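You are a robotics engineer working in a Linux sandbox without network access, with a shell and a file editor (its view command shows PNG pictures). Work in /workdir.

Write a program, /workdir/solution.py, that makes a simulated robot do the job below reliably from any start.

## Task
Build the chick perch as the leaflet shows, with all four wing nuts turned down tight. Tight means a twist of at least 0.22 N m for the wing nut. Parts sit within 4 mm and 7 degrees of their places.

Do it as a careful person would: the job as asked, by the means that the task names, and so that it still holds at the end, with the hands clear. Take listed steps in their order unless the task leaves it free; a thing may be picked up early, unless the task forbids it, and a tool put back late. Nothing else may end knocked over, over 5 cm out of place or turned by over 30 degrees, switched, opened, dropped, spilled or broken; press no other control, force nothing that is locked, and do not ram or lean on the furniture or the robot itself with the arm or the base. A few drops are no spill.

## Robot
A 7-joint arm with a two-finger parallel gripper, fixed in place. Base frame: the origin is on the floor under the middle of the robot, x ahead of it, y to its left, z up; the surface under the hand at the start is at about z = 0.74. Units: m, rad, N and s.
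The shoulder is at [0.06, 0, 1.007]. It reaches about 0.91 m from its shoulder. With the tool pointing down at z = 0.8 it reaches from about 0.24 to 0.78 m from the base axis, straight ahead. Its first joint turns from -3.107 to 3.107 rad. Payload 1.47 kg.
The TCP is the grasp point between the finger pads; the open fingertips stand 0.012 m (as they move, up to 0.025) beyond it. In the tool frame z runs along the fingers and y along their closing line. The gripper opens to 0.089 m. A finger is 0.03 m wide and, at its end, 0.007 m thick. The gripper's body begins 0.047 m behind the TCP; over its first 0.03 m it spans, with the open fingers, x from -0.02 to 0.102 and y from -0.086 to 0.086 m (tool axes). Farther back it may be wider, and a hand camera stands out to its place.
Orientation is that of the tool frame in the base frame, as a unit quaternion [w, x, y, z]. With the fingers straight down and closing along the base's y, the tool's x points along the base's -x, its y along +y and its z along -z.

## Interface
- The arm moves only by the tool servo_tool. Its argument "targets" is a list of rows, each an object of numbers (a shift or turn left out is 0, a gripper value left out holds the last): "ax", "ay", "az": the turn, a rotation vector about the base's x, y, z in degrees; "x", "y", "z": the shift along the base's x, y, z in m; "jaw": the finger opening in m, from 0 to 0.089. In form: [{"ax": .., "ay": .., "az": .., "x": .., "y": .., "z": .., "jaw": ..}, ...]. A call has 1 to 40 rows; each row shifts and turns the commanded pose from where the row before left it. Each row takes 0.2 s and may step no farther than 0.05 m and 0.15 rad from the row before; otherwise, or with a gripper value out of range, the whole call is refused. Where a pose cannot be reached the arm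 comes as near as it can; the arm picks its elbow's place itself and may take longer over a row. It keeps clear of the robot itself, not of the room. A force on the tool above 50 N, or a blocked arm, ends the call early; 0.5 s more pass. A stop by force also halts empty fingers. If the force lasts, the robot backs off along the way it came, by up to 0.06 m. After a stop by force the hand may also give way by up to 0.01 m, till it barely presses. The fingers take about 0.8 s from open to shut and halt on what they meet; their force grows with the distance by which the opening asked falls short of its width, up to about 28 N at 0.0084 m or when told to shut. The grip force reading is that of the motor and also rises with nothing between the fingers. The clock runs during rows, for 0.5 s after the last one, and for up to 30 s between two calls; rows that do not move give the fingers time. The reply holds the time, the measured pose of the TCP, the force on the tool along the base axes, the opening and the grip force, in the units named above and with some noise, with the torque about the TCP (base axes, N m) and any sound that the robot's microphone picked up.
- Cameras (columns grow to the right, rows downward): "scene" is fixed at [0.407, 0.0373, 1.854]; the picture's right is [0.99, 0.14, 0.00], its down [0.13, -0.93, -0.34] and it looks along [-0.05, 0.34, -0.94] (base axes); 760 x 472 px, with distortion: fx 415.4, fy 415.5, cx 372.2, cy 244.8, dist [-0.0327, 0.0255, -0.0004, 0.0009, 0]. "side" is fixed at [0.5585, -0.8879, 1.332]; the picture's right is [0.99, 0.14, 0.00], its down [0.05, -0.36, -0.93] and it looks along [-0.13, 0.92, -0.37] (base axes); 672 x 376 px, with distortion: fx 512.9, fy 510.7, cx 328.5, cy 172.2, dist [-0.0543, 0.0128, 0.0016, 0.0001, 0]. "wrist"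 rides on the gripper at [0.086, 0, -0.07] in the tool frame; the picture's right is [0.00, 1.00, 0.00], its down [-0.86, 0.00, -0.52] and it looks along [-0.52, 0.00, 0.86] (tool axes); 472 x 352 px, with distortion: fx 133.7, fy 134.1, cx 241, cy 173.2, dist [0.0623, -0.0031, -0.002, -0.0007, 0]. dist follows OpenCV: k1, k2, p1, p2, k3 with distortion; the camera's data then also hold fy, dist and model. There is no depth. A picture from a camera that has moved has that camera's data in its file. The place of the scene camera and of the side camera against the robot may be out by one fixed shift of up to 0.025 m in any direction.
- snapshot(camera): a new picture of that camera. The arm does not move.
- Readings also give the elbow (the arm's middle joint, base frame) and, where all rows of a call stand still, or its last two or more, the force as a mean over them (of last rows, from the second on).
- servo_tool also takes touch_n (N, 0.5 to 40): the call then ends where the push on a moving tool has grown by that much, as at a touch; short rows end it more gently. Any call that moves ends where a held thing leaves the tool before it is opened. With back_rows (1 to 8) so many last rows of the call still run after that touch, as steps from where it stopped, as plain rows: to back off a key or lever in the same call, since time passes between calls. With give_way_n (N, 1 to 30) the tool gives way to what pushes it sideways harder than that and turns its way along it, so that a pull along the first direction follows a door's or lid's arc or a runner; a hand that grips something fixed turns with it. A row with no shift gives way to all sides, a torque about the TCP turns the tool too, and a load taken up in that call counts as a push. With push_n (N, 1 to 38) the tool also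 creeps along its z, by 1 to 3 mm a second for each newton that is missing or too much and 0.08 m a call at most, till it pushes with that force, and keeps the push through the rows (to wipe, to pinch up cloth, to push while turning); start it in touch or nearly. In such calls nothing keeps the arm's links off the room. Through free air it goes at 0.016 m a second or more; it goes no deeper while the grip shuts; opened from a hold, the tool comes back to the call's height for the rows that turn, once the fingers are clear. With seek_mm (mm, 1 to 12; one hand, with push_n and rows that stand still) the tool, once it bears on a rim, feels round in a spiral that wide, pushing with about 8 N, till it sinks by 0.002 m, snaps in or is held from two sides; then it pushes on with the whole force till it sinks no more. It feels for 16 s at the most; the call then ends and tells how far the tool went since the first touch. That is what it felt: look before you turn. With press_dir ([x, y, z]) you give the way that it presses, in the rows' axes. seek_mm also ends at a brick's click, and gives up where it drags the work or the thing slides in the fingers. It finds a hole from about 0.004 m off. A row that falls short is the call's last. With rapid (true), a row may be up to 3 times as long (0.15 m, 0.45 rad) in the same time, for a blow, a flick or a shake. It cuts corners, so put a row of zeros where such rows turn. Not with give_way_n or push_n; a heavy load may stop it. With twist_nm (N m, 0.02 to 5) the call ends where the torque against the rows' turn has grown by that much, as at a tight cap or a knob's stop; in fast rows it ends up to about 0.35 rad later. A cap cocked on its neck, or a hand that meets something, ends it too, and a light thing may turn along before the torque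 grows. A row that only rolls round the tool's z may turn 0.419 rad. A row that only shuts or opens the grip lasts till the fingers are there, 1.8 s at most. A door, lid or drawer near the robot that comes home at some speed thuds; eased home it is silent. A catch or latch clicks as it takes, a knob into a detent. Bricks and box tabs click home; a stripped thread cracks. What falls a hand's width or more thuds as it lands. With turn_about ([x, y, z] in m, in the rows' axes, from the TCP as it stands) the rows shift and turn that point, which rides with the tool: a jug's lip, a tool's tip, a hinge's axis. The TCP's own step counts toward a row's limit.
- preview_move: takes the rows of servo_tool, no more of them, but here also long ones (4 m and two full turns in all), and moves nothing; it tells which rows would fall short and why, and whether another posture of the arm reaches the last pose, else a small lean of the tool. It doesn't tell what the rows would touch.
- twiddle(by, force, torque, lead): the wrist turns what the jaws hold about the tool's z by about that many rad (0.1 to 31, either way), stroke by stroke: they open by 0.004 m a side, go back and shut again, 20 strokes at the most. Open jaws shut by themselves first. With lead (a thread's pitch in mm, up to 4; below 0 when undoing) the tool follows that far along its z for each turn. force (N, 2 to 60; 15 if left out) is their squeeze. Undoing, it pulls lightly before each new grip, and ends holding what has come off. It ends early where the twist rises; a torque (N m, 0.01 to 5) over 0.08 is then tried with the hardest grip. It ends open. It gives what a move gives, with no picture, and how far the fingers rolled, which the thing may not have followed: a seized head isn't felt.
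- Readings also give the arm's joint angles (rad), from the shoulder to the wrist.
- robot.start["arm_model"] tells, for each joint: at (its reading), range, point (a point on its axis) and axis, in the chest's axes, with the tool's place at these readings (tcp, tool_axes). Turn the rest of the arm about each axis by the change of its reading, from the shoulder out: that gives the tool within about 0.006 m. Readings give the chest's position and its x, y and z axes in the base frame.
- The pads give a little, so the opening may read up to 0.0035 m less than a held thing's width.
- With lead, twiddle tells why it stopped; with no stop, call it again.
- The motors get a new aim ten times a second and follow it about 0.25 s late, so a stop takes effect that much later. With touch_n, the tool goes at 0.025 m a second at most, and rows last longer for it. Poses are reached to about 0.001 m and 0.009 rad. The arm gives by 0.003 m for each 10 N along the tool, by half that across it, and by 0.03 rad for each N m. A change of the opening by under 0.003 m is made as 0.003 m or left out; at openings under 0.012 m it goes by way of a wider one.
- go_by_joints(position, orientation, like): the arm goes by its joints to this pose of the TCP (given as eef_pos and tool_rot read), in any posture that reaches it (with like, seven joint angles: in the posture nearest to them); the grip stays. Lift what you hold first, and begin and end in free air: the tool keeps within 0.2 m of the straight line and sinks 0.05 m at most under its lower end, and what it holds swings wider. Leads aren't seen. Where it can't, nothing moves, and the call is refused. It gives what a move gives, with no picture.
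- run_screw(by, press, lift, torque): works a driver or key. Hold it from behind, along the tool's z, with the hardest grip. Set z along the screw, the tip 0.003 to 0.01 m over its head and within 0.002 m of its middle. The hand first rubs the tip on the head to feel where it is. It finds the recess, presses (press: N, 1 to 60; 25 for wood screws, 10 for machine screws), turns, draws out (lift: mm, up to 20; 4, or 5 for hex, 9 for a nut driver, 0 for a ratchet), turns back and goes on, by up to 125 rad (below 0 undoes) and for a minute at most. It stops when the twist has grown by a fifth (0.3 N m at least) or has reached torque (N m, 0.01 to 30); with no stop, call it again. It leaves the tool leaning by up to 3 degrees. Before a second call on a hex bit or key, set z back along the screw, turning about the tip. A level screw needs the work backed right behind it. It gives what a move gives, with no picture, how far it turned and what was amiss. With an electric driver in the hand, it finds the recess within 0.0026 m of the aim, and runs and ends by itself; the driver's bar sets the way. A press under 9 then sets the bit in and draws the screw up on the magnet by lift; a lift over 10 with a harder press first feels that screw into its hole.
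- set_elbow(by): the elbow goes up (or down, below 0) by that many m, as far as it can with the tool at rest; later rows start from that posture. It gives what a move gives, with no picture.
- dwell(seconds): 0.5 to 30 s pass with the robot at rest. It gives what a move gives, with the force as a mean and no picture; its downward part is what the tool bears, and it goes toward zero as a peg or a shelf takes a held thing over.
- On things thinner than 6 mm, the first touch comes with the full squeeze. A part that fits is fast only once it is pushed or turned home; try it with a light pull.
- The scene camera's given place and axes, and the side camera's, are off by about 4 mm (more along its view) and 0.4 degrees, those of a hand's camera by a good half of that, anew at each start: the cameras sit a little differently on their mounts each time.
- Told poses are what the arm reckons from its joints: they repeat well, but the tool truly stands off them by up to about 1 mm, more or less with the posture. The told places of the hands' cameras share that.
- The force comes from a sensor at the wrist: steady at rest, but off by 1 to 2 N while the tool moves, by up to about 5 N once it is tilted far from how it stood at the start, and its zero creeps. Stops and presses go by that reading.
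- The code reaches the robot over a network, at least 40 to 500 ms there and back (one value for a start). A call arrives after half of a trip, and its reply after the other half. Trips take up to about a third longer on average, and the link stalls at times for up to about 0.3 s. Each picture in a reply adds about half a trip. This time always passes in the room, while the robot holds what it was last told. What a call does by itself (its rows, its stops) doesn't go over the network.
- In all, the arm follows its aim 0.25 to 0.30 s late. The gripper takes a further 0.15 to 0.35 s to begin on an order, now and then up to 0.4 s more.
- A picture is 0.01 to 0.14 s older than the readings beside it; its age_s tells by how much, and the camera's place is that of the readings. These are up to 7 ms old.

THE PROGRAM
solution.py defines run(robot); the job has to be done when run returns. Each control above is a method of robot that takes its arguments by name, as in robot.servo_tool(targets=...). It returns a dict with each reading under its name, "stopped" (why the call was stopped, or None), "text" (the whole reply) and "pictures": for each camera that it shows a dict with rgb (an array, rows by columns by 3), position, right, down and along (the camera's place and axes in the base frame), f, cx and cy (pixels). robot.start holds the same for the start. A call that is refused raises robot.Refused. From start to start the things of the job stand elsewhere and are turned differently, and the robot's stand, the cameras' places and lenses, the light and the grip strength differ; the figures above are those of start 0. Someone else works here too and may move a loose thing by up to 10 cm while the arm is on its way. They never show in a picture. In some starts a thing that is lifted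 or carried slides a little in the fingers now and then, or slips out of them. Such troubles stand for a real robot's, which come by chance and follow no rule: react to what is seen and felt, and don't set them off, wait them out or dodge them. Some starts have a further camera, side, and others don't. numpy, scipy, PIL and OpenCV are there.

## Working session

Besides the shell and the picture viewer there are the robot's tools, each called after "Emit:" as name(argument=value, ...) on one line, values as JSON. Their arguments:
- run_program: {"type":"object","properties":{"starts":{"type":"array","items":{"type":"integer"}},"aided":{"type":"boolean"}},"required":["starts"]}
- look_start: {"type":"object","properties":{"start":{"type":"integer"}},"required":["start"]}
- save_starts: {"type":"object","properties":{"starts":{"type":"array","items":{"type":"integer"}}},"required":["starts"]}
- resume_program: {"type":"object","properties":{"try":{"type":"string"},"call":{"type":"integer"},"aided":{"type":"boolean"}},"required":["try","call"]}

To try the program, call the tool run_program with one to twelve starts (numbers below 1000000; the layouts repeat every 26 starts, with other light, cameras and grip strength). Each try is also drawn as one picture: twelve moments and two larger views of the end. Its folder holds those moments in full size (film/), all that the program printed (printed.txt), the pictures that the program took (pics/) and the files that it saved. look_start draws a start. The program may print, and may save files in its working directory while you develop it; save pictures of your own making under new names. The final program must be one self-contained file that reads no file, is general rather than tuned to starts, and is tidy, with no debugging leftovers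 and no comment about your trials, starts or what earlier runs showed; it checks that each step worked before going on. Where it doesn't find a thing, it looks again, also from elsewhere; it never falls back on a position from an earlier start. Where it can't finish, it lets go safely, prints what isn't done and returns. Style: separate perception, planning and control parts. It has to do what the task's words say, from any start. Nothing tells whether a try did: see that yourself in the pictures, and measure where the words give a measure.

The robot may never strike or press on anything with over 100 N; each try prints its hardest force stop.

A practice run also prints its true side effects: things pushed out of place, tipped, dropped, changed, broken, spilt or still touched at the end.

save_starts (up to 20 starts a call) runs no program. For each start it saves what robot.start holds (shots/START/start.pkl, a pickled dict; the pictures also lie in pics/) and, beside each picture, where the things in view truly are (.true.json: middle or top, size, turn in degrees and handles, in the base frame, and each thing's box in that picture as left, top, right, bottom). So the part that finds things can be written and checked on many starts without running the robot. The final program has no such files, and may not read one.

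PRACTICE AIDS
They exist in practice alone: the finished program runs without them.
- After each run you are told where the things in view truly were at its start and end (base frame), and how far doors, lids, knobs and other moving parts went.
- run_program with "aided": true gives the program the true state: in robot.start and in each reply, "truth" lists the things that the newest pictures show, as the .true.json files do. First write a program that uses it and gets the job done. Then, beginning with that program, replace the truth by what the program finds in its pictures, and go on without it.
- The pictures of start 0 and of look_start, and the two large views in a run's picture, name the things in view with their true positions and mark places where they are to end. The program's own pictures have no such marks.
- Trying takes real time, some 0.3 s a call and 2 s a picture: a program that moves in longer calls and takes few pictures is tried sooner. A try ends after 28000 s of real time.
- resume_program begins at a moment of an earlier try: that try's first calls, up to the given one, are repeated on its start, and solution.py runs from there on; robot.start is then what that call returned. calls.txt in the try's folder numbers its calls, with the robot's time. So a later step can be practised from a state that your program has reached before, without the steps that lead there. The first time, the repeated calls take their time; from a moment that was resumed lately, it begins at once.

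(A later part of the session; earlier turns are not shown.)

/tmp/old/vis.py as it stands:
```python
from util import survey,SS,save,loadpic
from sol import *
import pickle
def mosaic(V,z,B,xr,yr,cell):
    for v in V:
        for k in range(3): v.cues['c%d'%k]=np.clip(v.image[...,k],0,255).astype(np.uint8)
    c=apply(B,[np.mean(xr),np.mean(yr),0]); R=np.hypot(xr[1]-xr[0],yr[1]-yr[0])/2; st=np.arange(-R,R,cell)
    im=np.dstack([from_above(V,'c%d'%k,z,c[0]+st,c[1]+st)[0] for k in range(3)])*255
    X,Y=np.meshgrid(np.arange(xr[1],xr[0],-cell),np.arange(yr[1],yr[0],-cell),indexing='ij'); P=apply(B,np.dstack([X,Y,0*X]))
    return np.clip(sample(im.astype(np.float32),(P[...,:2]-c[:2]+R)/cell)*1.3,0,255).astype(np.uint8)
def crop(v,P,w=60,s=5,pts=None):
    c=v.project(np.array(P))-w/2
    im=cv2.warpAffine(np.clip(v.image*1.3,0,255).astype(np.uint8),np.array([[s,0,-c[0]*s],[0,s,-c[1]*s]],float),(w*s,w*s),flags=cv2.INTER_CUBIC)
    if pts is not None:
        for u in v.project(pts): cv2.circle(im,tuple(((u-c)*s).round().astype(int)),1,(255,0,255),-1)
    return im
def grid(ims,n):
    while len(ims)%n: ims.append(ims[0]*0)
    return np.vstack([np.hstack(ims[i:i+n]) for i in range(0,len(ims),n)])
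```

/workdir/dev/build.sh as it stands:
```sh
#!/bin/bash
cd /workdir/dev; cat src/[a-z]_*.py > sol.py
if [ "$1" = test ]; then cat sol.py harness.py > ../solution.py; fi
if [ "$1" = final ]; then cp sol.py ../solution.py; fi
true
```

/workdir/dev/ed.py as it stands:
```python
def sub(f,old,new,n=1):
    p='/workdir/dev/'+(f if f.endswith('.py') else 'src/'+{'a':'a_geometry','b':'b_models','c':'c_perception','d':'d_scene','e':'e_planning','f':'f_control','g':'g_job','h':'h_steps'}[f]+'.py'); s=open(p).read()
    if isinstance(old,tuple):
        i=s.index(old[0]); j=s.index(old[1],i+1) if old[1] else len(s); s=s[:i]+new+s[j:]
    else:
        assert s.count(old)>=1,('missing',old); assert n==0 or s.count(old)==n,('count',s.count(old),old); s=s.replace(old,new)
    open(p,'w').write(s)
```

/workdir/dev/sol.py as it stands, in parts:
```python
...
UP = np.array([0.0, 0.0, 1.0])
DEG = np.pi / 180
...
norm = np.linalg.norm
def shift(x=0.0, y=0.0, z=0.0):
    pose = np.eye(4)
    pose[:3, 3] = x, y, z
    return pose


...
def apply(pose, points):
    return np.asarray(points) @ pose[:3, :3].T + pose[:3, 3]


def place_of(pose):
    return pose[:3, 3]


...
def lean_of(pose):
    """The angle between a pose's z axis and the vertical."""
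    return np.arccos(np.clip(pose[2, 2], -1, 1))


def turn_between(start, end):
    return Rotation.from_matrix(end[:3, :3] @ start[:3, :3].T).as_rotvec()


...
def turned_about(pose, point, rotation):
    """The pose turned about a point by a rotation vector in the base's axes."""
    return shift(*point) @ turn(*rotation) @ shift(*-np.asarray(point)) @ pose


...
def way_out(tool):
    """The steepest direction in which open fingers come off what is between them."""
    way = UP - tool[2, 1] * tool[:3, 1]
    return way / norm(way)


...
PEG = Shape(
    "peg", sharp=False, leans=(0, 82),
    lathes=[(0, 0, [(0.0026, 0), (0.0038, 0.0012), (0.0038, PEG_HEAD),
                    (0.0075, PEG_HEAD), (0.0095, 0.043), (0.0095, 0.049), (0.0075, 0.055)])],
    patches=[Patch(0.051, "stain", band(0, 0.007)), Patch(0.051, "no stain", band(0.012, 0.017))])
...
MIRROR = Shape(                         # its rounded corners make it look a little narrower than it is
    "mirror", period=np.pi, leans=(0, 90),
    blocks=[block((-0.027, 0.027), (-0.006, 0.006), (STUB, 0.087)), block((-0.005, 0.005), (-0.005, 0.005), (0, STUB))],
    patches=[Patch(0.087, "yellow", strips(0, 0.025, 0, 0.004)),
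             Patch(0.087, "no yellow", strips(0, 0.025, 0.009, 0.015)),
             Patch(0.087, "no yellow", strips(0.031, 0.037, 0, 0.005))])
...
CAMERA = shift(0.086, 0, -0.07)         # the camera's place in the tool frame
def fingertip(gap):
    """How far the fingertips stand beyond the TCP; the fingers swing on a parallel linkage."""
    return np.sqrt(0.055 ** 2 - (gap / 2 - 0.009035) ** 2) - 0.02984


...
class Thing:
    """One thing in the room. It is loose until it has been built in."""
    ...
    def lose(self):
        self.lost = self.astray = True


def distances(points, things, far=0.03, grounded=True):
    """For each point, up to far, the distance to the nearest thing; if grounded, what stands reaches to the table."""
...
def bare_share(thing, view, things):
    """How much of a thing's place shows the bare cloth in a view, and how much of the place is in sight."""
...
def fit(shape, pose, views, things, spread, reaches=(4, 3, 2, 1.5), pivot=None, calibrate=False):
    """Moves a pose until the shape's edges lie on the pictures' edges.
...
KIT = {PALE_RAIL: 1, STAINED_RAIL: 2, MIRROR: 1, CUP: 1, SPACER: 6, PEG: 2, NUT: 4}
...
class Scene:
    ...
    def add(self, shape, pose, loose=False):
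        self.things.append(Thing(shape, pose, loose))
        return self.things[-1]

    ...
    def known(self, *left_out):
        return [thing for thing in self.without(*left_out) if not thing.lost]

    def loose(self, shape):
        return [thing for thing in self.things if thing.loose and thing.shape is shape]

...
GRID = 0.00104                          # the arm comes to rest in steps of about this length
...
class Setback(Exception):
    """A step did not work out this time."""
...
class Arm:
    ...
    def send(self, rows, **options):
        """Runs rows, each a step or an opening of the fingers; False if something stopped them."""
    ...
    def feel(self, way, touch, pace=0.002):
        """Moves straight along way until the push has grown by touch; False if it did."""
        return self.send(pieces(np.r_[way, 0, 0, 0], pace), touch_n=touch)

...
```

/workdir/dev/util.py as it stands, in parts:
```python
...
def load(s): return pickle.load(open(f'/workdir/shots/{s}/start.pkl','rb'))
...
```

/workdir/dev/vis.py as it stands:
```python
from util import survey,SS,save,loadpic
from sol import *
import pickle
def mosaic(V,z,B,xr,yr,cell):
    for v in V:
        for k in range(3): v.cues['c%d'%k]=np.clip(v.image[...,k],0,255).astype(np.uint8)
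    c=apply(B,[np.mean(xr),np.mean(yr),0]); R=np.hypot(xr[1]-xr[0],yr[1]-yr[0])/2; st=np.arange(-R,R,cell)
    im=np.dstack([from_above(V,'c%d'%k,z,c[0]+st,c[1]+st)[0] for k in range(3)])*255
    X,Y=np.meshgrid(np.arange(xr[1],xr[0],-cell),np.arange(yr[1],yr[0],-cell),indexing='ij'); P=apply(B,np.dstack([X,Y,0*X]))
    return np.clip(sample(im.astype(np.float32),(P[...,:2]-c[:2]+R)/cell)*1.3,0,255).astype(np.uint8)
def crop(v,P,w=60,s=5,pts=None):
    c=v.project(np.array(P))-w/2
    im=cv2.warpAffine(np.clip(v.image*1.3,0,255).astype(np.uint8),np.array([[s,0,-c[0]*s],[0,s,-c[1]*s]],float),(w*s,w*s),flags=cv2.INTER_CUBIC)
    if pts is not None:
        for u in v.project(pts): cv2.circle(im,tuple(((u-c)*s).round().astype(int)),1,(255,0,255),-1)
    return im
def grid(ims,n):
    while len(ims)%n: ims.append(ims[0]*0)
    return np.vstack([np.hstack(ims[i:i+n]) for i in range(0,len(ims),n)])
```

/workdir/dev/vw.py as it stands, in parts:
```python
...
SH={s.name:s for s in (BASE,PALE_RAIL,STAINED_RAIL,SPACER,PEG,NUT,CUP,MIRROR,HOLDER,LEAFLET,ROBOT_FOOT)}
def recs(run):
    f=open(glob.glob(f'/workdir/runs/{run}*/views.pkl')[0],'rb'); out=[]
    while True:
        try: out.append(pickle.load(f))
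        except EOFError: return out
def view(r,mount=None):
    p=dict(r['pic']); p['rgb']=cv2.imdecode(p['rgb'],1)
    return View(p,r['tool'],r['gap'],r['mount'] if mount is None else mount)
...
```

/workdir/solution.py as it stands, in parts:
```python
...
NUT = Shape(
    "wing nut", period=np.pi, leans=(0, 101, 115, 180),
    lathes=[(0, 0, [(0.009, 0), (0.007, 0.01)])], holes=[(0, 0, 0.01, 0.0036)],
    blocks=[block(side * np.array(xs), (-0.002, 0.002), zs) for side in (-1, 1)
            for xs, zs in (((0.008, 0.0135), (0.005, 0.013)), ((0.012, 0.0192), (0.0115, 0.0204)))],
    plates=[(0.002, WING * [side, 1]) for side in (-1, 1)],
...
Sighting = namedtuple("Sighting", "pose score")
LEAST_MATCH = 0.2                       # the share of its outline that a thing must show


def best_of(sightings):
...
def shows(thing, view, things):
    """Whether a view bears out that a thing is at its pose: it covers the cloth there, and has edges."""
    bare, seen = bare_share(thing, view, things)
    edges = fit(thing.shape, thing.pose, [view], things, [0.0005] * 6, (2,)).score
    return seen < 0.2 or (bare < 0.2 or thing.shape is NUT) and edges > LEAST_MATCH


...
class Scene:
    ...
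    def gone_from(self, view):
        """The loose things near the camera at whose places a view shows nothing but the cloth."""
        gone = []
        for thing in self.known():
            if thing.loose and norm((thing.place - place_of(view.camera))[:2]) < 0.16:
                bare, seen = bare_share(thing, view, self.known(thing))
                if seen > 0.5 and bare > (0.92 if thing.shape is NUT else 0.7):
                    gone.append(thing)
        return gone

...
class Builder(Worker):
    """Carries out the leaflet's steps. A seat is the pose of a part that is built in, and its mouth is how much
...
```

```bash
cd /workdir/dev; cat > d36.py <<'EOF'
from vw import *
import os
out=[]
for d in sorted(glob.glob('/workdir/runs/0[234]*')):
    run=os.path.basename(d)
    if int(run[:3])<26 or not os.path.exists(d+'/views.pkl'): continue
    R=recs(run)
    if not R or not R[-1]['truth']: continue
    grip=None
    for i,r in enumerate(R):
        if r['held'] and r['held'][0]=='peg':
            if grip is None: grip=r['held'][1]
            out.append((run,i,r,grip))
        else: grip=None
pickle.dump(out,open('pegs.pkl','wb')); print(len(out))
EOF
OMP_NUM_THREADS=1 python3 d36.py; cat > d37.py <<'EOF'
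from vw import *
P=pickle.load(open('pegs.pkl','rb'))
SW=np.arange(-45,61,5); rows=[]
for run,i,r,grip in P:
    v=view(r); pose=r['tool']@grip
    th=[Thing(SH[n],p,l) for n,p,l in r['things'] if not(n=='peg' and norm(place_of(p)-place_of(pose))<0.03)]
    ts=[t for t in r['truth'] if t['name']=='wooden peg']
    if not ts: continue
    t=min(ts,key=lambda t:norm(np.array(t['centre'])-place_of(pose)))
    if norm(np.array(t['centre'])-apply(pose,PEG.middle))>0.03: continue
    pads = v.tool @ shift(z=fingertip(v.gap) - 0.008); pads[:3, 2] = way_out(v.tool); pads[:3, 0] = np.cross(pads[:3, 1], pads[:3, 2])
    head=apply(pose,[0,0,0.046]); res=[]
    for s in SW:
        p=turned_about(pose,head,s*DEG*v.tool[:3,1])
        f=fit(PEG,p,[v],th,(0.0005,0.0002,0.003,0.04,0.06,0),(5,3,2,1.5),pads)
        res.append((f.score,norm(apply(f.pose,PEG.middle)-t['centre'])*1e3,turn_between(pose,f.pose)@v.tool[:3,1]/DEG))
    rows.append((run,i,t['tilt'],lean_of(pose)/DEG,np.array(res)))
pickle.dump((SW,rows),open('pegres.pkl','wb'))
EOF
time OMP_NUM_THREADS=1 python3 d37.py; cat > d38.py <<'EOF'
import pickle,numpy as np,sys
SW,rows=pickle.load(open('pegres.pkl','rb')); z=list(SW).index(0)
np.set_printoptions(precision=2,suppress=True,linewidth=200)
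print(len(rows))
for run,i,tilt,lean,res in rows:
    k=np.argmax(res[:,0]-0.001*abs(SW))
    if abs(res[k,2]-res[z,2])>4 or res[z,1]>2.5: print(run,i,'tilt',tilt,'%.0f'%lean,'zero',res[z],'best',SW[k],res[k],'oracle',res[np.argmin(res[:,1])])
EOF
python3 d38.py
```

```text
318
318
026_start133 46 tilt 1 0 zero [0.74 0.96 0.59] best 10 [0.91 3.2  7.71] oracle [ 0.86  0.67 -3.39]
026_start143 43 tilt 1 0 zero [ 0.43  1.68 -0.52] best -15 [  0.47   5.58 -13.93] oracle [0.3  0.98 5.17]
026_start157 47 tilt 0 0 zero [0.56 0.78 0.15] best 10 [ 0.74  3.95 10.22] oracle [0.56 0.78 0.15]
026_start157 51 tilt 5 0 zero [0.64 2.71 0.27] best -40 [  0.71  14.96 -41.49] oracle [0.59 1.94 5.61]
026_start157 52 tilt 4 0 zero [0.58 2.54 0.97] best 5 [0.66 2.25 5.47] oracle [0.53 1.04 7.66]
026_start157 54 tilt 3 2 zero [0.53 1.97 1.51] best -15 [  0.66   5.99 -13.17] oracle [0.6  1.96 5.26]
026_start157 57 tilt 2 2 zero [0.59 2.51 0.64] best -15 [  0.72   6.41 -14.74] oracle [0.58 2.39 4.39]
027_start160 61 tilt 0 0 zero [ 0.59  0.83 -0.51] best 10 [0.66 3.44 9.95] oracle [ 0.62  0.66 -1.88]
027_start161 59 tilt 1 0 zero [ 0.78  1.37 -0.58] best 10 [ 0.8   3.84 10.58] oracle [ 0.78  1.37 -0.58]
027_start161 63 tilt 2 3 zero [ 0.74  0.66 -0.07] best 5 [0.8  1.93 7.77] oracle [ 0.74  0.66 -0.07]
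027_start161 68 tilt 0 2 zero [0.59 0.65 0.26] best 10 [0.84 2.04 8.02] oracle [0.59 0.65 0.26]
027_start162 45 tilt 1 0 zero [0.5  1.55 0.45] best 5 [0.62 2.79 4.86] oracle [ 0.48  0.81 -4.98]
027_start162 46 tilt 3 2 zero [ 0.57  0.72 -0.64] best 10 [0.74 4.14 9.46] oracle [ 0.57  0.72 -0.64]
027_start162 61 tilt 83 82 zero [ 0.72  1.6  -0.13] best 5 [0.83 1.28 5.16] oracle [0.83 1.28 5.16]
027_start162 64 tilt 82 82 zero [ 0.04  1.26 -0.18] best -20 [  0.61   6.31 -20.28] oracle [ 0.04  1.26 -0.18]
027_start162 67 tilt 82 82 zero [ 0.15  0.64 -0.12] best -20 [  0.52   4.64 -21.07] oracle [ 0.15  0.64 -0.12]
027_start162 70 tilt 82 82 zero [ 0.05  0.82 -0.09] best -25 [  0.47   6.58 -25.29] oracle [ 0.05  0.82 -0.09]
027_start162 73 tilt 81 82 zero [ 0.16  0.83 -0.21] best -20 [  0.59   5.41 -21.22] oracle [ 0.16  0.83 -0.21]
027_start162 77 tilt 82 82 zero [ 0.09  0.82 -0.14] best -45 [  0.5   11.99 -45.58] oracle [ 0.09  0.33 -5.16]
027_start162 80 tilt 82 82 zero [ 0.33  0.64 -0.54] best -20 [  0.49   5.   -20.69] oracle [ 0.33  0.64 -0.54]
027_start162 83 tilt 82 82 zero [ 0.13  1.13 -0.35] best 35 [ 0.59  9.33 34.31] oracle [ 0.37  0.66 -5.77]
027_start162 89 tilt 1 0 zero [ 0.39  1.32 -0.11] best -15 [  0.42   5.7  -14.37] oracle [0.35 1.06 5.09]
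027_start162 91 tilt 30 30 zero [ 0.53  1.03 -0.01] best -10 [  0.57   3.54 -10.14] oracle [ 0.53  1.03 -0.01]
027_start162 94 tilt 30 30 zero [0.59 0.8  0.13] best 10 [ 0.6   3.06 10.52] oracle [0.59 0.8  0.13]
027_start162 99 tilt 1 0 zero [ 0.27  1.3  -0.29] best -10 [ 0.35  3.74 -9.22] oracle [ 0.27  1.3  -0.29]
027_start162 100 tilt 2 1 zero [ 0.66  0.6  -0.13] best 10 [0.87 2.32 6.8 ] oracle [ 0.66  0.6  -0.13]
027_start163 67 tilt 0 0 zero [0.79 1.3  0.07] best 5 [0.85 0.45 4.46] oracle [0.85 0.45 4.46]
027_start163 71 tilt 2 1 zero [0.76 0.8  0.62] best 10 [0.85 3.3  8.14] oracle [0.76 0.8  0.62]
028_start164 42 tilt 0 1 zero [ 0.79  2.6  -0.89] best 5 [0.8  0.8  8.17] oracle [0.8  0.8  8.17]
028_start164 47 tilt 1 1 zero [0.68 0.76 0.62] best 5 [0.8  2.58 7.73] oracle [0.68 0.76 0.62]
028_start165 41 tilt 1 0 zero [ 0.65  1.07 -0.55] best 10 [ 0.7   2.6  10.73] oracle [0.69 1.   5.67]
028_start166 48 tilt 1 0 zero [ 0.43  1.37 -1.16] best 5 [0.46 2.22 5.31] oracle [ 0.43  1.37 -1.16]
028_start166 49 tilt 0 1 zero [0.78 0.48 0.09] best 5 [0.93 2.15 6.33] oracle [0.78 0.48 0.09]
028_start168 41 tilt 0 0 zero [0.77 2.77 3.11] best 0 [0.77 2.77 3.11] oracle [0.61 1.89 9.84]
028_start168 42 tilt 2 2 zero [ 0.71  3.05 -0.02] best 10 [ 0.9   1.05 11.39] oracle [ 0.9   1.05 11.39]
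028_start168 47 tilt 1 1 zero [ 0.6   2.48 -0.24] best 10 [0.71 1.07 7.39] oracle [0.65 0.98 6.82]
028_start169 44 tilt 2 0 zero [0.58 1.14 0.62] best 5 [0.71 1.75 7.1 ] oracle [0.58 1.14 0.62]
028_start169 50 tilt 2 3 zero [0.71 1.85 1.2 ] best -5 [ 0.92  1.31 -4.7 ] oracle [ 0.92  1.31 -4.7 ]
028_start169 51 tilt 3 3 zero [ 0.8   1.88 -0.46] best 10 [0.86 3.8  7.44] oracle [ 0.8   1.88 -0.46]
028_start169 52 tilt 3 3 zero [0.66 2.33 0.29] best 10 [0.9  3.67 6.5 ] oracle [ 0.87  2.04 -8.23]
028_start169 53 tilt 4 3 zero [0.77 2.91 2.35] best -10 [ 0.86  4.07 -9.47] oracle [  0.81   2.79 -13.6 ]
028_start169 54 tilt 5 3 zero [ 0.76  1.61 -0.73] best 10 [0.89 4.86 9.34] oracle [ 0.83  0.81 -4.45]
028_start169 55 tilt 5 3 zero [ 0.83  1.66 -1.02] best 10 [ 0.85  5.37 10.19] oracle [ 0.81  0.71 -4.86]
028_start169 57 tilt 6 4 zero [0.64 3.18 0.97] best 5 [0.83 4.01 5.94] oracle [ 0.83  1.31 -6.73]
028_start169 58 tilt 7 5 zero [ 0.76  1.39 -1.12] best 15 [ 0.82  4.84 11.09] oracle [ 0.78  0.97 -4.3 ]
028_start169 59 tilt 8 5 zero [ 0.82  2.15 -0.08] best -5 [ 0.83  1.09 -4.3 ] oracle [ 0.72  0.73 -6.96]
028_start169 63 tilt 9 6 zero [ 0.88  1.55 -0.14] best -5 [ 0.92  0.54 -4.41] oracle [ 0.92  0.54 -4.41]
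028_start169 64 tilt 9 6 zero [ 0.66  1.54 -0.43] best -5 [ 0.74  0.56 -4.72] oracle [ 0.74  0.56 -4.72]
028_start169 65 tilt 10 6 zero [ 0.75  2.03 -0.33] best -5 [ 0.88  1.08 -4.98] oracle [ 0.8   0.96 -6.51]
028_start169 66 tilt 9 6 zero [ 0.86  1.07 -0.88] best -5 [ 0.89  0.86 -5.13] oracle [ 0.89  0.86 -5.13]
028_start169 67 tilt 10 6 zero [ 0.62  0.94 -1.42] best -10 [ 0.75  0.59 -6.87] oracle [ 0.68  0.31 -4.64]
028_start169 68 tilt 11 7 zero [ 0.72  1.98 -0.77] best -5 [ 0.85  0.67 -5.49] oracle [ 0.76  0.5  -6.88]
028_start169 70 tilt 12 8 zero [ 0.8   1.7  -0.45] best -10 [ 0.87  1.17 -6.66] oracle [ 0.83  1.14 -5.89]
028_start169 71 tilt 13 8 zero [0.77 2.76 0.22] best -10 [ 0.92  1.32 -7.44] oracle [ 0.82  1.17 -6.59]
028_start169 72 tilt 13 8 zero [0.73 2.81 1.07] best -5 [ 0.86  1.18 -6.31] oracle [ 0.86  1.18 -6.31]
028_start169 73 tilt 13 8 zero [ 0.66  1.47 -1.39] best -5 [ 0.79  1.36 -6.16] oracle [ 0.67  0.91 -8.15]
028_start169 75 tilt 13 7 zero [0.75 1.97 0.66] best -10 [ 0.98  1.35 -7.36] oracle [ 0.95  1.3  -6.39]
028_start169 76 tilt 13 6 zero [ 0.87  2.15 -1.7 ] best -5 [ 0.94  1.39 -6.97] oracle [ 0.9   0.98 -8.73]
028_start169 77 tilt 13 6 zero [ 0.84  2.29 -0.76] best -5 [ 0.96  1.28 -5.39] oracle [ 0.85  1.09 -8.03]
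028_start169 78 tilt 13 6 zero [ 0.83  2.25 -0.02] best -5 [ 0.85  1.2  -6.5 ] oracle [ 0.83  1.16 -8.49]
028_start169 79 tilt 13 6 zero [0.79 3.37 1.44] best -5 [ 0.86  1.54 -6.93] oracle [ 0.86  1.54 -6.93]
028_start169 80 tilt 13 6 zero [0.8  2.24 0.29] best -10 [ 0.97  1.25 -8.37] oracle [ 0.94  1.24 -7.46]
028_start169 81 tilt 14 6 zero [0.84 2.86 0.71] best -5 [ 0.98  1.35 -7.63] oracle [ 0.92  1.07 -9.18]
028_start169 82 tilt 14 5 zero [ 0.91  2.3  -1.85] best -5 [ 1.    1.16 -8.23] oracle [ 1.    1.16 -8.23]
028_start169 83 tilt 15 5 zero [ 0.66  2.76 -0.65] best -15 [  0.88   1.36 -11.17] oracle [ 0.76  0.64 -7.33]
028_start169 84 tilt 15 5 zero [0.8  4.7  3.83] best -10 [  0.89   0.93 -10.77] oracle [  0.88   0.89 -11.92]
028_start169 85 tilt 14 4 zero [ 0.75  3.01 -0.57] best -15 [  0.95   1.07 -11.45] oracle [  0.91   0.95 -10.78]
028_start169 86 tilt 14 3 zero [ 0.57  3.16 -0.01] best -10 [  0.74   1.38 -11.19] oracle [  0.74   1.38 -11.19]
028_start169 106 tilt 1 0 zero [0.53 1.17 0.02] best 25 [ 0.76  6.82 25.59] oracle [0.56 0.57 4.6 ]
030_start167 44 tilt 1 2 zero [ 0.46  1.78 -0.03] best -5 [ 0.67  2.56 -4.23] oracle [0.5  1.67 6.71]
030_start168 42 tilt 1 0 zero [ 0.7   2.81 -1.41] best 5 [0.82 1.04 7.82] oracle [0.82 1.04 7.82]
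030_start168 47 tilt 1 0 zero [ 0.7   2.68 -0.75] best 0 [ 0.7   2.68 -0.75] oracle [0.51 1.77 6.89]
030_start169 44 tilt 2 0 zero [ 0.59  1.32 -0.22] best 10 [0.65 2.19 9.49] oracle [ 0.59  1.32 -0.22]
030_start169 49 tilt 2 2 zero [0.67 4.82 3.19] best 10 [0.87 3.86 8.54] oracle [ 0.64  2.75 -4.6 ]
030_start179 46 tilt 2 1 zero [0.56 1.27 0.35] best 10 [0.79 3.21 8.39] oracle [ 0.67  1.15 -2.3 ]
030_start179 51 tilt 2 1 zero [0.59 1.33 1.23] best 10 [0.9  3.61 8.07] oracle [ 0.67  0.94 -2.37]
030_start182 59 tilt 0 0 zero [ 0.74  0.64 -0.43] best 5 [0.78 3.59 8.87] oracle [ 0.62  0.32 -1.78]
030_start183 45 tilt 1 0 zero [ 0.62  1.45 -0.16] best 5 [0.79 0.81 4.31] oracle [0.79 0.81 4.31]
030_start183 46 tilt 0 2 zero [0.65 1.39 0.23] best 10 [0.7  1.9  9.14] oracle [0.65 1.1  6.04]
030_start183 50 tilt 5 0 zero [0.81 3.91 1.32] best 5 [0.86 3.26 5.76] oracle [0.67 1.93 7.8 ]
030_start183 51 tilt 3 1 zero [0.55 3.22 1.03] best 10 [0.67 3.02 8.09] oracle [0.62 2.81 5.44]
030_start198 51 tilt 2 2 zero [0.73 6.41 1.55] best -5 [ 0.92  2.53 -3.06] oracle [ 0.74  0.59 -9.47]
033_start196 43 tilt 0 0 zero [ 0.74  1.25 -1.43] best -10 [ 0.88  3.79 -9.49] oracle [ 0.74  1.25 -1.43]
033_start210 44 tilt 1 2 zero [0.74 2.01 0.14] best 10 [ 0.79  5.09 10.75] oracle [0.74 2.01 0.14]
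033_start210 49 tilt 0 1 zero [ 0.88  1.94 -0.34] best 10 [ 0.95  4.86 10.26] oracle [ 0.85  1.64 -3.83]
033_start211 42 tilt 2 0 zero [ 0.88  1.34 -0.23] best 5 [0.9  2.29 6.75] oracle [ 0.89  1.15 -1.5 ]
033_start211 47 tilt 1 3 zero [ 0.86  1.93 -1.26] best 10 [0.95 3.99 8.34] oracle [ 0.88  1.77 -4.77]
033_start213 45 tilt 1 0 zero [ 0.5   1.16 -0.67] best -10 [  0.74   4.18 -11.05] oracle [ 0.5   1.16 -0.67]
033_start213 50 tilt 1 0 zero [ 0.54  1.24 -0.59] best -15 [  0.62   5.75 -15.24] oracle [0.47 0.93 4.97]
033_start213 51 tilt 1 2 zero [0.82 1.05 0.49] best 5 [0.93 0.9  5.82] oracle [0.93 0.9  5.82]
033_start214 45 tilt 2 1 zero [0.43 0.71 0.26] best 10 [0.63 2.7  8.12] oracle [0.43 0.71 0.26]
033_start214 49 tilt 2 0 zero [ 0.42  1.28 -0.6 ] best -35 [  0.72  11.98 -34.87] oracle [0.33 1.13 4.95]
033_start223 44 tilt 1 1 zero [ 0.83  1.28 -0.35] best 5 [0.84 3.35 7.21] oracle [ 0.7   0.74 -3.8 ]
033_start223 70 tilt 82 82 zero [ 0.82  2.55 -0.08] best 5 [0.92 1.55 4.58] oracle [0.92 1.55 4.58]
033_start223 73 tilt 1 0 zero [0.5  0.53 0.04] best 25 [ 0.6   7.48 25.66] oracle [0.5  0.53 0.04]
033_start223 77 tilt 1 2 zero [ 0.76  1.43 -0.65] best 10 [0.93 3.74 8.6 ] oracle [ 0.75  0.76 -3.16]
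033_start229 49 tilt 2 1 zero [0.53 1.07 3.4 ] best -45 [  0.69  14.99 -43.65] oracle [0.53 1.07 3.4 ]
033_start233 43 tilt 0 0 zero [ 0.85  1.31 -0.09] best 10 [0.9  2.18 8.37] oracle [ 0.85  1.31 -0.09]
038_start215 46 tilt 0 0 zero [0.67 1.26 0.66] best 10 [0.8  3.13 9.45] oracle [ 0.63  0.83 -1.54]
038_start215 51 tilt 0 1 zero [0.6  0.36 0.86] best -15 [  0.75   5.39 -16.75] oracle [0.6  0.36 0.86]
038_start216 43 tilt 2 0 zero [ 0.59  1.73 -0.47] best 10 [0.73 1.39 8.76] oracle [0.66 1.15 7.87]
038_start217 46 tilt 2 1 zero [0.77 1.74 0.65] best 10 [0.92 3.47 8.9 ] oracle [ 0.85  0.92 -1.24]
038_start217 50 tilt 1 0 zero [ 0.46  1.14 -1.18] best -20 [  0.57   6.07 -19.54] oracle [ 0.46  1.14 -1.18]
038_start218 48 tilt 2 1 zero [0.62 1.53 0.77] best 10 [0.83 3.37 7.62] oracle [ 0.65  1.17 -3.17]
038_start223 49 tilt 1 2 zero [0.56 1.7  0.63] best 10 [0.74 3.65 8.21] oracle [ 0.61  0.33 -1.3 ]
038_start223 53 tilt 6 5 zero [ 0.76  3.41 -0.65] best 0 [ 0.76  3.41 -0.65] oracle [ 0.68  2.74 -1.96]
038_start223 56 tilt 7 5 zero [ 0.8   2.69 -1.08] best 0 [ 0.8   2.69 -1.08] oracle [ 0.8   2.18 -1.75]
038_start223 57 tilt 6 4 zero [ 0.75  2.83 -0.88] best -45 [  0.81  13.71 -42.1 ] oracle [ 0.76  2.67 -1.38]
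038_start225 57 tilt 1 1 zero [0.67 1.39 1.31] best 5 [0.84 1.34 5.35] oracle [0.84 1.34 5.35]
038_start226 44 tilt 0 0 zero [ 0.85  0.83 -0.66] best 10 [0.9  2.73 8.82] oracle [ 0.85  0.83 -0.66]
038_start226 50 tilt 1 1 zero [0.76 0.62 0.95] best 5 [0.89 1.64 6.33] oracle [0.76 0.62 0.95]
038_start228 60 tilt 1 0 zero [0.82 0.98 0.82] best 5 [0.95 1.89 8.05] oracle [0.82 0.98 0.82]
038_start230 42 tilt 2 0 zero [ 0.74  0.88 -0.61] best 5 [0.77 3.34 7.82] oracle [ 0.7   0.81 -2.17]
038_start230 47 tilt 3 1 zero [0.63 1.4  1.19] best 5 [0.78 1.75 5.99] oracle [0.63 1.4  1.19]
038_start232 46 tilt 1 1 zero [ 0.69  0.74 -0.14] best 10 [0.71 3.22 8.84] oracle [ 0.69  0.74 -0.14]
038_start232 51 tilt 1 1 zero [ 0.83  1.1  -0.61] best 10 [0.87 2.84 8.77] oracle [ 0.83  1.1  -0.61]
040_start1008 50 tilt 1 1 zero [ 0.75  0.84 -0.77] best 10 [0.91 3.71 8.92] oracle [ 0.71  0.67 -2.49]
040_start1035 44 tilt 1 1 zero [0.74 0.51 0.3 ] best 5 [0.91 1.84 7.14] oracle [0.74 0.51 0.3 ]
040_start1035 48 tilt 1 0 zero [0.51 1.11 0.15] best -15 [  0.64   6.18 -15.8 ] oracle [0.51 1.11 0.15]
040_start1035 49 tilt 1 1 zero [0.46 0.57 3.64] best -35 [  0.68  13.98 -34.78] oracle [0.48 0.57 5.37]
040_start1036 42 tilt 2 1 zero [0.51 1.45 0.38] best 10 [0.73 3.31 7.8 ] oracle [ 0.63  1.29 -2.51]
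040_start1036 46 tilt 1 0 zero [ 0.48  1.48 -0.82] best 5 [0.52 2.77 4.79] oracle [ 0.45  0.98 -4.22]
040_start1036 47 tilt 2 1 zero [0.48 1.68 0.42] best 5 [0.78 3.11 6.55] oracle [ 0.65  1.03 -3.25]
040_start1038 51 tilt 2 2 zero [0.65 0.74 0.76] best 10 [0.8  1.89 7.98] oracle [0.65 0.74 0.76]
040_start1039 42 tilt 3 0 zero [ 0.31  2.13 -0.46] best -10 [ 0.34  4.99 -9.89] oracle [0.33 1.05 5.03]
040_start1039 43 tilt 3 0 zero [0.57 2.37 0.11] best -20 [  0.77   8.4  -19.84] oracle [0.42 0.77 6.16]
040_start1039 48 tilt 1 0 zero [ 0.85  2.58 -0.86] best 5 [0.95 0.87 7.08] oracle [0.88 0.8  7.56]
040_start1044 42 tilt 1 0 zero [ 0.51  0.27 -0.47] best -10 [ 0.6   2.7  -9.59] oracle [ 0.51  0.27 -0.47]
040_start1044 48 tilt 1 1 zero [0.68 1.12 0.44] best 10 [0.8  2.26 7.87] oracle [0.68 1.12 0.44]
040_start227 46 tilt 1 0 zero [ 0.45  1.35 -1.26] best -35 [  0.56  11.94 -35.02] oracle [ 0.45  1.35 -1.26]
040_start227 47 tilt 1 1 zero [0.82 2.24 0.17] best 10 [0.89 3.47 9.39] oracle [0.82 2.24 0.17]
040_start227 51 tilt 0 0 zero [0.43 1.32 0.98] best -35 [  0.61  12.15 -34.84] oracle [0.43 1.32 0.98]
040_start227 52 tilt 1 1 zero [0.77 0.78 0.86] best 10 [ 0.86  4.66 10.25] oracle [0.77 0.78 0.86]
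040_start227 55 tilt 6 6 zero [0.87 2.84 1.56] best 0 [0.87 2.84 1.56] oracle [ 0.76  1.15 -0.59]
040_start227 56 tilt 6 6 zero [0.87 3.18 2.22] best 0 [0.87 3.18 2.22] oracle [0.87 3.18 2.22]
040_start230 42 tilt 2 1 zero [ 0.73  0.75 -0.54] best 10 [0.74 3.66 8.43] oracle [ 0.73  0.75 -0.54]
040_start230 46 tilt 1 0 zero [ 0.5   2.01 -0.1 ] best -35 [  0.62  10.38 -34.57] oracle [ 0.49  1.97 -4.6 ]
040_start230 47 tilt 2 1 zero [0.7  1.18 1.14] best 10 [0.79 3.37 7.36] oracle [ 0.75  0.85 -2.18]
043_start234 43 tilt 1 1 zero [ 0.78  1.39 -0.77] best 5 [0.82 1.75 6.32] oracle [ 0.78  1.39 -0.77]
043_start234 47 tilt 31 0 zero [0.32 9.69 0.79] best 50 [ 0.6  10.71 50.15] oracle [ 0.45  4.8  36.33]
043_start234 48 tilt 30 2 zero [ 0.45 10.13  0.87] best 25 [ 0.72  2.09 26.9 ] oracle [ 0.72  2.09 26.9 ]
043_start235 46 tilt 1 0 zero [0.79 1.71 0.36] best 5 [0.92 2.97 7.66] oracle [0.79 1.71 0.36]
043_start235 50 tilt 5 0 zero [0.83 2.29 2.03] best 5 [0.88 1.42 6.05] oracle [0.88 1.42 6.05]
043_start235 51 tilt 3 2 zero [0.57 3.07 1.57] best 10 [0.73 2.45 8.04] oracle [0.7  2.25 7.13]
043_start236 44 tilt 2 1 zero [0.41 0.38 0.48] best 10 [0.68 3.21 8.78] oracle [0.41 0.38 0.48]
043_start236 49 tilt 1 1 zero [0.73 0.68 0.62] best 5 [0.81 1.43 6.51] oracle [0.73 0.68 0.62]
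043_start237 47 tilt 1 1 zero [0.46 0.65 0.44] best 5 [0.92 2.43 8.19] oracle [0.46 0.65 0.44]
043_start238 49 tilt 1 1 zero [0.64 0.8  0.99] best 10 [0.81 2.1  9.11] oracle [0.64 0.8  0.99]
043_start239 46 tilt 0 1 zero [ 0.72  0.37 -0.76] best 10 [0.73 3.11 9.6 ] oracle [ 0.72  0.37 -0.76]
043_start239 51 tilt 2 1 zero [0.78 1.24 0.8 ] best 5 [0.98 0.99 6.55] oracle [0.98 0.99 6.55]
043_start240 45 tilt 1 0 zero [0.6  1.85 0.6 ] best 5 [0.78 3.87 7.84] oracle [ 0.71  0.66 -2.64]
043_start241 49 tilt 0 0 zero [ 0.36  1.81 -0.29] best -45 [  0.72  14.68 -43.45] oracle [ 0.36  1.81 -0.29]
043_start241 50 tilt 1 1 zero [0.59 1.24 2.43] best -20 [  0.86   8.11 -19.74] oracle [0.63 0.36 3.68]
043_start241 51 tilt 3 3 zero [ 0.44  1.09 -0.8 ] best -20 [  0.9    7.72 -19.88] oracle [ 0.44  1.09 -0.8 ]
real	1m8.615s
user	1m8.101s
sys	0m0.303s
```

```bash
cd /workdir/runs; for d in *_start*; do s=${d#*_start}; m=$((s%26)); if [ -f $d/log.txt ] && [ ${d:0:3} -ge 20 ] && { [ $m = 0 ] || [ $m = 1 ] || [ $m = 13 ] || [ $m = 16 ]; }; then echo "== $d layout $m"; awk '/> set_peg/{f=1} /> set_spacer/{f=0} f' $d/log.txt | grep -E "SEARCH|SEAT|!!|> take|grasp cost" | cut -c1-120 | uniq | head -24; fi; done 2>/dev/null | cut -c1-120 | head -90
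```

```text
== 023_start1 layout 1
    grasp cost 0.0 open 35 lean 0
    grasp cost 1.7 open 34 lean 15
  > take peg   t=208
    grasp cost 0.0 open 35 lean 0
    grasp cost 1.7 open 34 lean 15
  > take peg   t=251
    grasp cost 1.4 open 34 lean 15
== 024_start143 layout 13
    grasp cost 0.0 open 35 lean 0
    grasp cost 1.7 open 35 lean 0
  > take peg   t=194
    grasp cost 0.0 open 35 lean 0
    grasp cost 1.7 open 35 lean 0
  > take peg   t=237
    grasp cost 1.9 open 34 lean 15
== 025_start13 layout 13
== 026_start143 layout 13
    grasp cost 0.0 open 35 lean 0
    grasp cost 1.6 open 35 lean 0
    grasp cost 0.0 open 35 lean 0
  > take peg   t=194
    SEAT peg score 0.72 at [428.1 -75.9 779.3] lean 0 off [-0.8 -0.6  0.3] 1 err[-1.9  0.1  0.3] yaw0.0 tilt0
    grasp cost 1.6 open 35 lean 0
    grasp cost 1.5 open 35 lean 0
  > take peg   t=244
    SEAT peg score 0.79 at [428.7 174.4 778.4] lean 0 off [-0.6  0.6 -0.2] 1 err[-1.3 -0.6 -0.6] yaw0.0 tilt0
== 026_start156 layout 0
    grasp cost 0.0 open 34 lean 0
  > take peg   t=222
    SEAT peg score 0.78 at [357.7 249.8 779.5] lean 0 off [-0.3 -0.7  0.8] 1 err[-0.3 -1.2  0.5] yaw0.0 tilt0
!! SETBACK the peg cannot be got at
    SEARCH peg score 0.29 at [520.6 322.6 764.3] lean 35 err[ 1.6 -1.4 -0.7] yaw0.0 tilt32
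    SEARCH peg score 0.35 at [520.8 323.3 764.1] lean 33 err[ 1.8 -0.7 -0.9] yaw0.0 tilt32
    grasp cost 2.9 open 34 lean 5
  > take peg   t=438
    grasp cost 0.0 open 35 lean 0
  > take peg   t=494
    SEAT peg score 0.80 at [181.5 426.7 779.3] lean 0 off [-0.5 -1.   1. ] 1 err[ 0.5 -1.3 -0.7] yaw0.0 tilt0
== 026_start157 layout 1
    grasp cost 0.0 open 35 lean 0
    grasp cost 1.7 open 34 lean 15
    grasp cost 0.0 open 35 lean 0
  > take peg   t=223
    SEAT peg score 0.77 at [380.3  26.4 778.8] lean 0 off [-0.3 -0.4  0.2] 1 err[-0.7  1.4 -0.2] yaw0.0 tilt0
    grasp cost 1.7 open 34 lean 15
    grasp cost 1.4 open 34 lean 15
  > take peg   t=273
    SEAT peg score 0.62 at [380.6 276.5 778.6] lean 0 off [-0.4  0.1  0.1] 1 err[ 0.6  0.5 -1.4] yaw0.0 tilt0
== 028_start169 layout 13
    grasp cost 0.0 open 35 lean 0
    grasp cost 1.7 open 34 lean 15
    grasp cost 0.0 open 35 lean 0
  > take peg   t=209
    SEAT peg score 0.78 at [428.7 -76.  779.5] lean 0 off [-0.9  0.   0.6] 1 err[-1.3 -0.   0.5] yaw0.0 tilt0
    grasp cost 1.7 open 34 lean 15
  > take peg   t=257
!! SETBACK the peg does not go in
    grasp cost 0.0 open 34 lean 0
  > take peg   t=508
!! SETBACK the peg is no longer where it was
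    SEARCH peg score 0.65 at [ 373.  -494.   747.9] lean 81 err[-1.  -1.  -0.1] yaw0.0 tilt82
    grasp cost 1.7 open 34 lean 6
  > take peg   t=544
!! SETBACK there is no room to set the peg down
    SEARCH peg score 0.63 at [ 371.  -494.9  748.4] lean 81 err[-1.  -0.9  0.4] yaw0.0 tilt82
    grasp cost 1.7 open 34 lean 6
  > take peg   t=599
    grasp cost 3.2 open 34 lean 30
  > take peg   t=634
    grasp cost 0.0 open 35 lean 0
  > take peg   t=673
    SEAT peg score 0.85 at [428.6 173.7 778.3] lean 0 off [-0.9  0.4 -0.1] 1 err[-1.4 -1.3 -1.7] yaw0.0 tilt0
== 030_start169 layout 13
    grasp cost 0.0 open 35 lean 0
    grasp cost 1.6 open 35 lean 0
    grasp cost 0.0 open 35 lean 0
  > take peg   t=212
    SEAT peg score 0.85 at [428.9 -76.  779.4] lean 0 off [-0.8 -0.6  0.2] 1 err[-1.1 -0.   0.4] yaw0.0 tilt0
    grasp cost 1.6 open 35 lean 0
  > take peg   t=267
    SEAT peg score 0.84 at [428.6 173.  779.5] lean 0 off [-0.9 -0.7  0.7] 1 err[-1.4 -2.   0.5] yaw0.0 tilt0
== 030_start182 layout 0
    grasp cost 0.0 open 34 lean 0
  > take peg   t=337
    SEAT peg score 0.79 at [357.7 252.4 780. ] lean 0 off [-0.1 -0.2  0.3] 1 err[0.7 0.4 1. ] yaw0.0 tilt0
    SEARCH peg score 0.21 at [501.9 318.4 780.8] lean 82 err[-17.1  -5.6  15.8] yaw0.0 tilt32
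    SEARCH peg score 0.37 at [520.3 324.2 765.3] lean 30 err[1.3 0.2 0.3] yaw0.0 tilt32
    grasp cost 3.1 open 34 lean 8
  > take peg   t=435
```

```bash
cd /workdir/dev; cat > e1.py <<'EOF'
from ed import sub
sub('d','''                    self.add(shape, pose, loose=True)
        for shape, count in KIT.items():''','''                    self.add(shape, pose, loose=True)
        for peg in self.loose(PEG):     # one that touches something may be leaning on it
            if distances(apply(peg.pose, PEG.skin), self.known(peg)).min() < 0.004:
                peg.lose()
        for shape, count in KIT.items():''')
sub('h','''seat[2, 3] + 0.009), 5, 0.005)
''','''seat[2, 3] + 0.009), 5, 0.005)
        arm.send([np.r_[2 * GRID * UP, 0, 0, 0]])
        if arm.feel(0.005 * arm.tool[:3, 1], 2, 0.0005):
            raise Setback("no hole holds the peg from the side")
''')
EOF
python3 e1.py; ./build.sh test; cat > d39.py <<'EOF'
from vw import *
import os
rows=[]
for d in sorted(glob.glob('/workdir/runs/04[03]*')):
    run=os.path.basename(d); R=recs(run)
    for i,r in enumerate(R):
        th=[Thing(SH[n],p,l) for n,p,l in r['things']]
        for t in th:
            if t.shape is MIRROR and t.loose and not r['held'] and i>40 and norm((t.place-place_of(r['tool']@CAMERA))[:2])<0.16:
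                v=view(r); o=[x for x in th if x is not t]; b,s=bare_share(t,v,o)
                if s>0.5 and b>0.2: print(run,i,'bare %.2f seen %.2f edges %.2f'%(b,s,fit(MIRROR,t.pose,[v],o,[0.0005]*6,(2,)).score))
EOF
OMP_NUM_THREADS=1 python3 d39.py | head -40
```

```text
040_start1008 72 bare 0.63 seen 0.91 edges 0.60
040_start1008 78 bare 0.49 seen 0.91 edges 0.40
040_start1008 104 bare 0.52 seen 0.91 edges 0.50
040_start1008 107 bare 0.37 seen 0.91 edges 0.53
040_start1008 109 bare 0.60 seen 0.91 edges 0.73
040_start1035 82 bare 0.39 seen 0.91 edges 0.51
040_start1035 86 bare 0.37 seen 0.91 edges 0.55
040_start1035 121 bare 0.50 seen 0.77 edges 0.49
040_start1036 102 bare 0.60 seen 0.64 edges 0.34
040_start1036 104 bare 0.35 seen 0.91 edges 0.43
040_start1036 108 bare 0.75 seen 0.91 edges 0.66
040_start1036 114 bare 0.26 seen 0.63 edges 0.27
040_start1038 53 bare 0.41 seen 0.58 edges 0.42
040_start1038 54 bare 0.78 seen 0.70 edges 0.45
040_start1038 78 bare 0.44 seen 0.86 edges 0.39
040_start1039 78 bare 0.24 seen 0.69 edges 0.24
040_start1039 179 bare 0.49 seen 1.00 edges 0.23
040_start227 60 bare 0.73 seen 0.70 edges 0.27
040_start230 101 bare 0.61 seen 0.56 edges 0.46
043_start234 71 bare 0.59 seen 0.80 edges 0.47
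043_start234 72 bare 0.64 seen 0.89 edges 0.51
043_start234 105 bare 0.41 seen 0.91 edges 0.73
043_start234 108 bare 0.54 seen 0.67 edges 0.42
043_start235 49 bare 0.21 seen 0.66 edges 0.73
043_start235 53 bare 0.48 seen 0.80 edges 0.38
043_start236 41 bare 0.58 seen 0.70 edges 0.28
043_start236 42 bare 0.41 seen 0.71 edges 0.32
043_start236 76 bare 0.64 seen 0.68 edges 0.57
043_start237 69 bare 0.65 seen 0.91 edges 0.61
043_start237 70 bare 0.60 seen 0.68 edges 0.74
043_start237 74 bare 0.31 seen 0.55 edges 0.36
043_start238 109 bare 0.36 seen 0.91 edges 0.65
043_start238 114 bare 0.68 seen 0.91 edges 0.57
043_start239 117 bare 0.72 seen 0.82 edges 0.46
043_start239 119 bare 0.28 seen 0.91 edges 0.34
043_start239 120 bare 0.21 seen 0.91 edges 0.57
043_start239 122 bare 0.54 seen 0.91 edges 0.63
043_start240 42 bare 0.68 seen 0.84 edges 0.27
043_start241 144 bare 0.41 seen 0.67 edges 0.46
```

```bash
cd /workdir/dev; cat > e1.py <<'EOF'
from ed import sub
sub('c','''that a thing must show
''','''that a thing must show
SHINY = (NUT, MIRROR)                   # these may mirror the cloth
''')
sub('c','thing.shape is NUT) and edges','thing.shape in SHINY) and edges')
sub('d','(0.92 if thing.shape is NUT else 0.7)','(0.92 if thing.shape in SHINY else 0.7)')
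EOF
python3 e1.py; ./build.sh test; cat >> ../solution.py <<'EOF'
_st=Builder.steps
Builder.steps=lambda self: list(_st(self))[:4]
EOF
python3 -c "print([(s,s%26) for s in (234,260,286,312,338,261,247,250)])"
```

```text
[(234, 0), (260, 0), (286, 0), (312, 0), (338, 0), (261, 1), (247, 13), (250, 16)]
```

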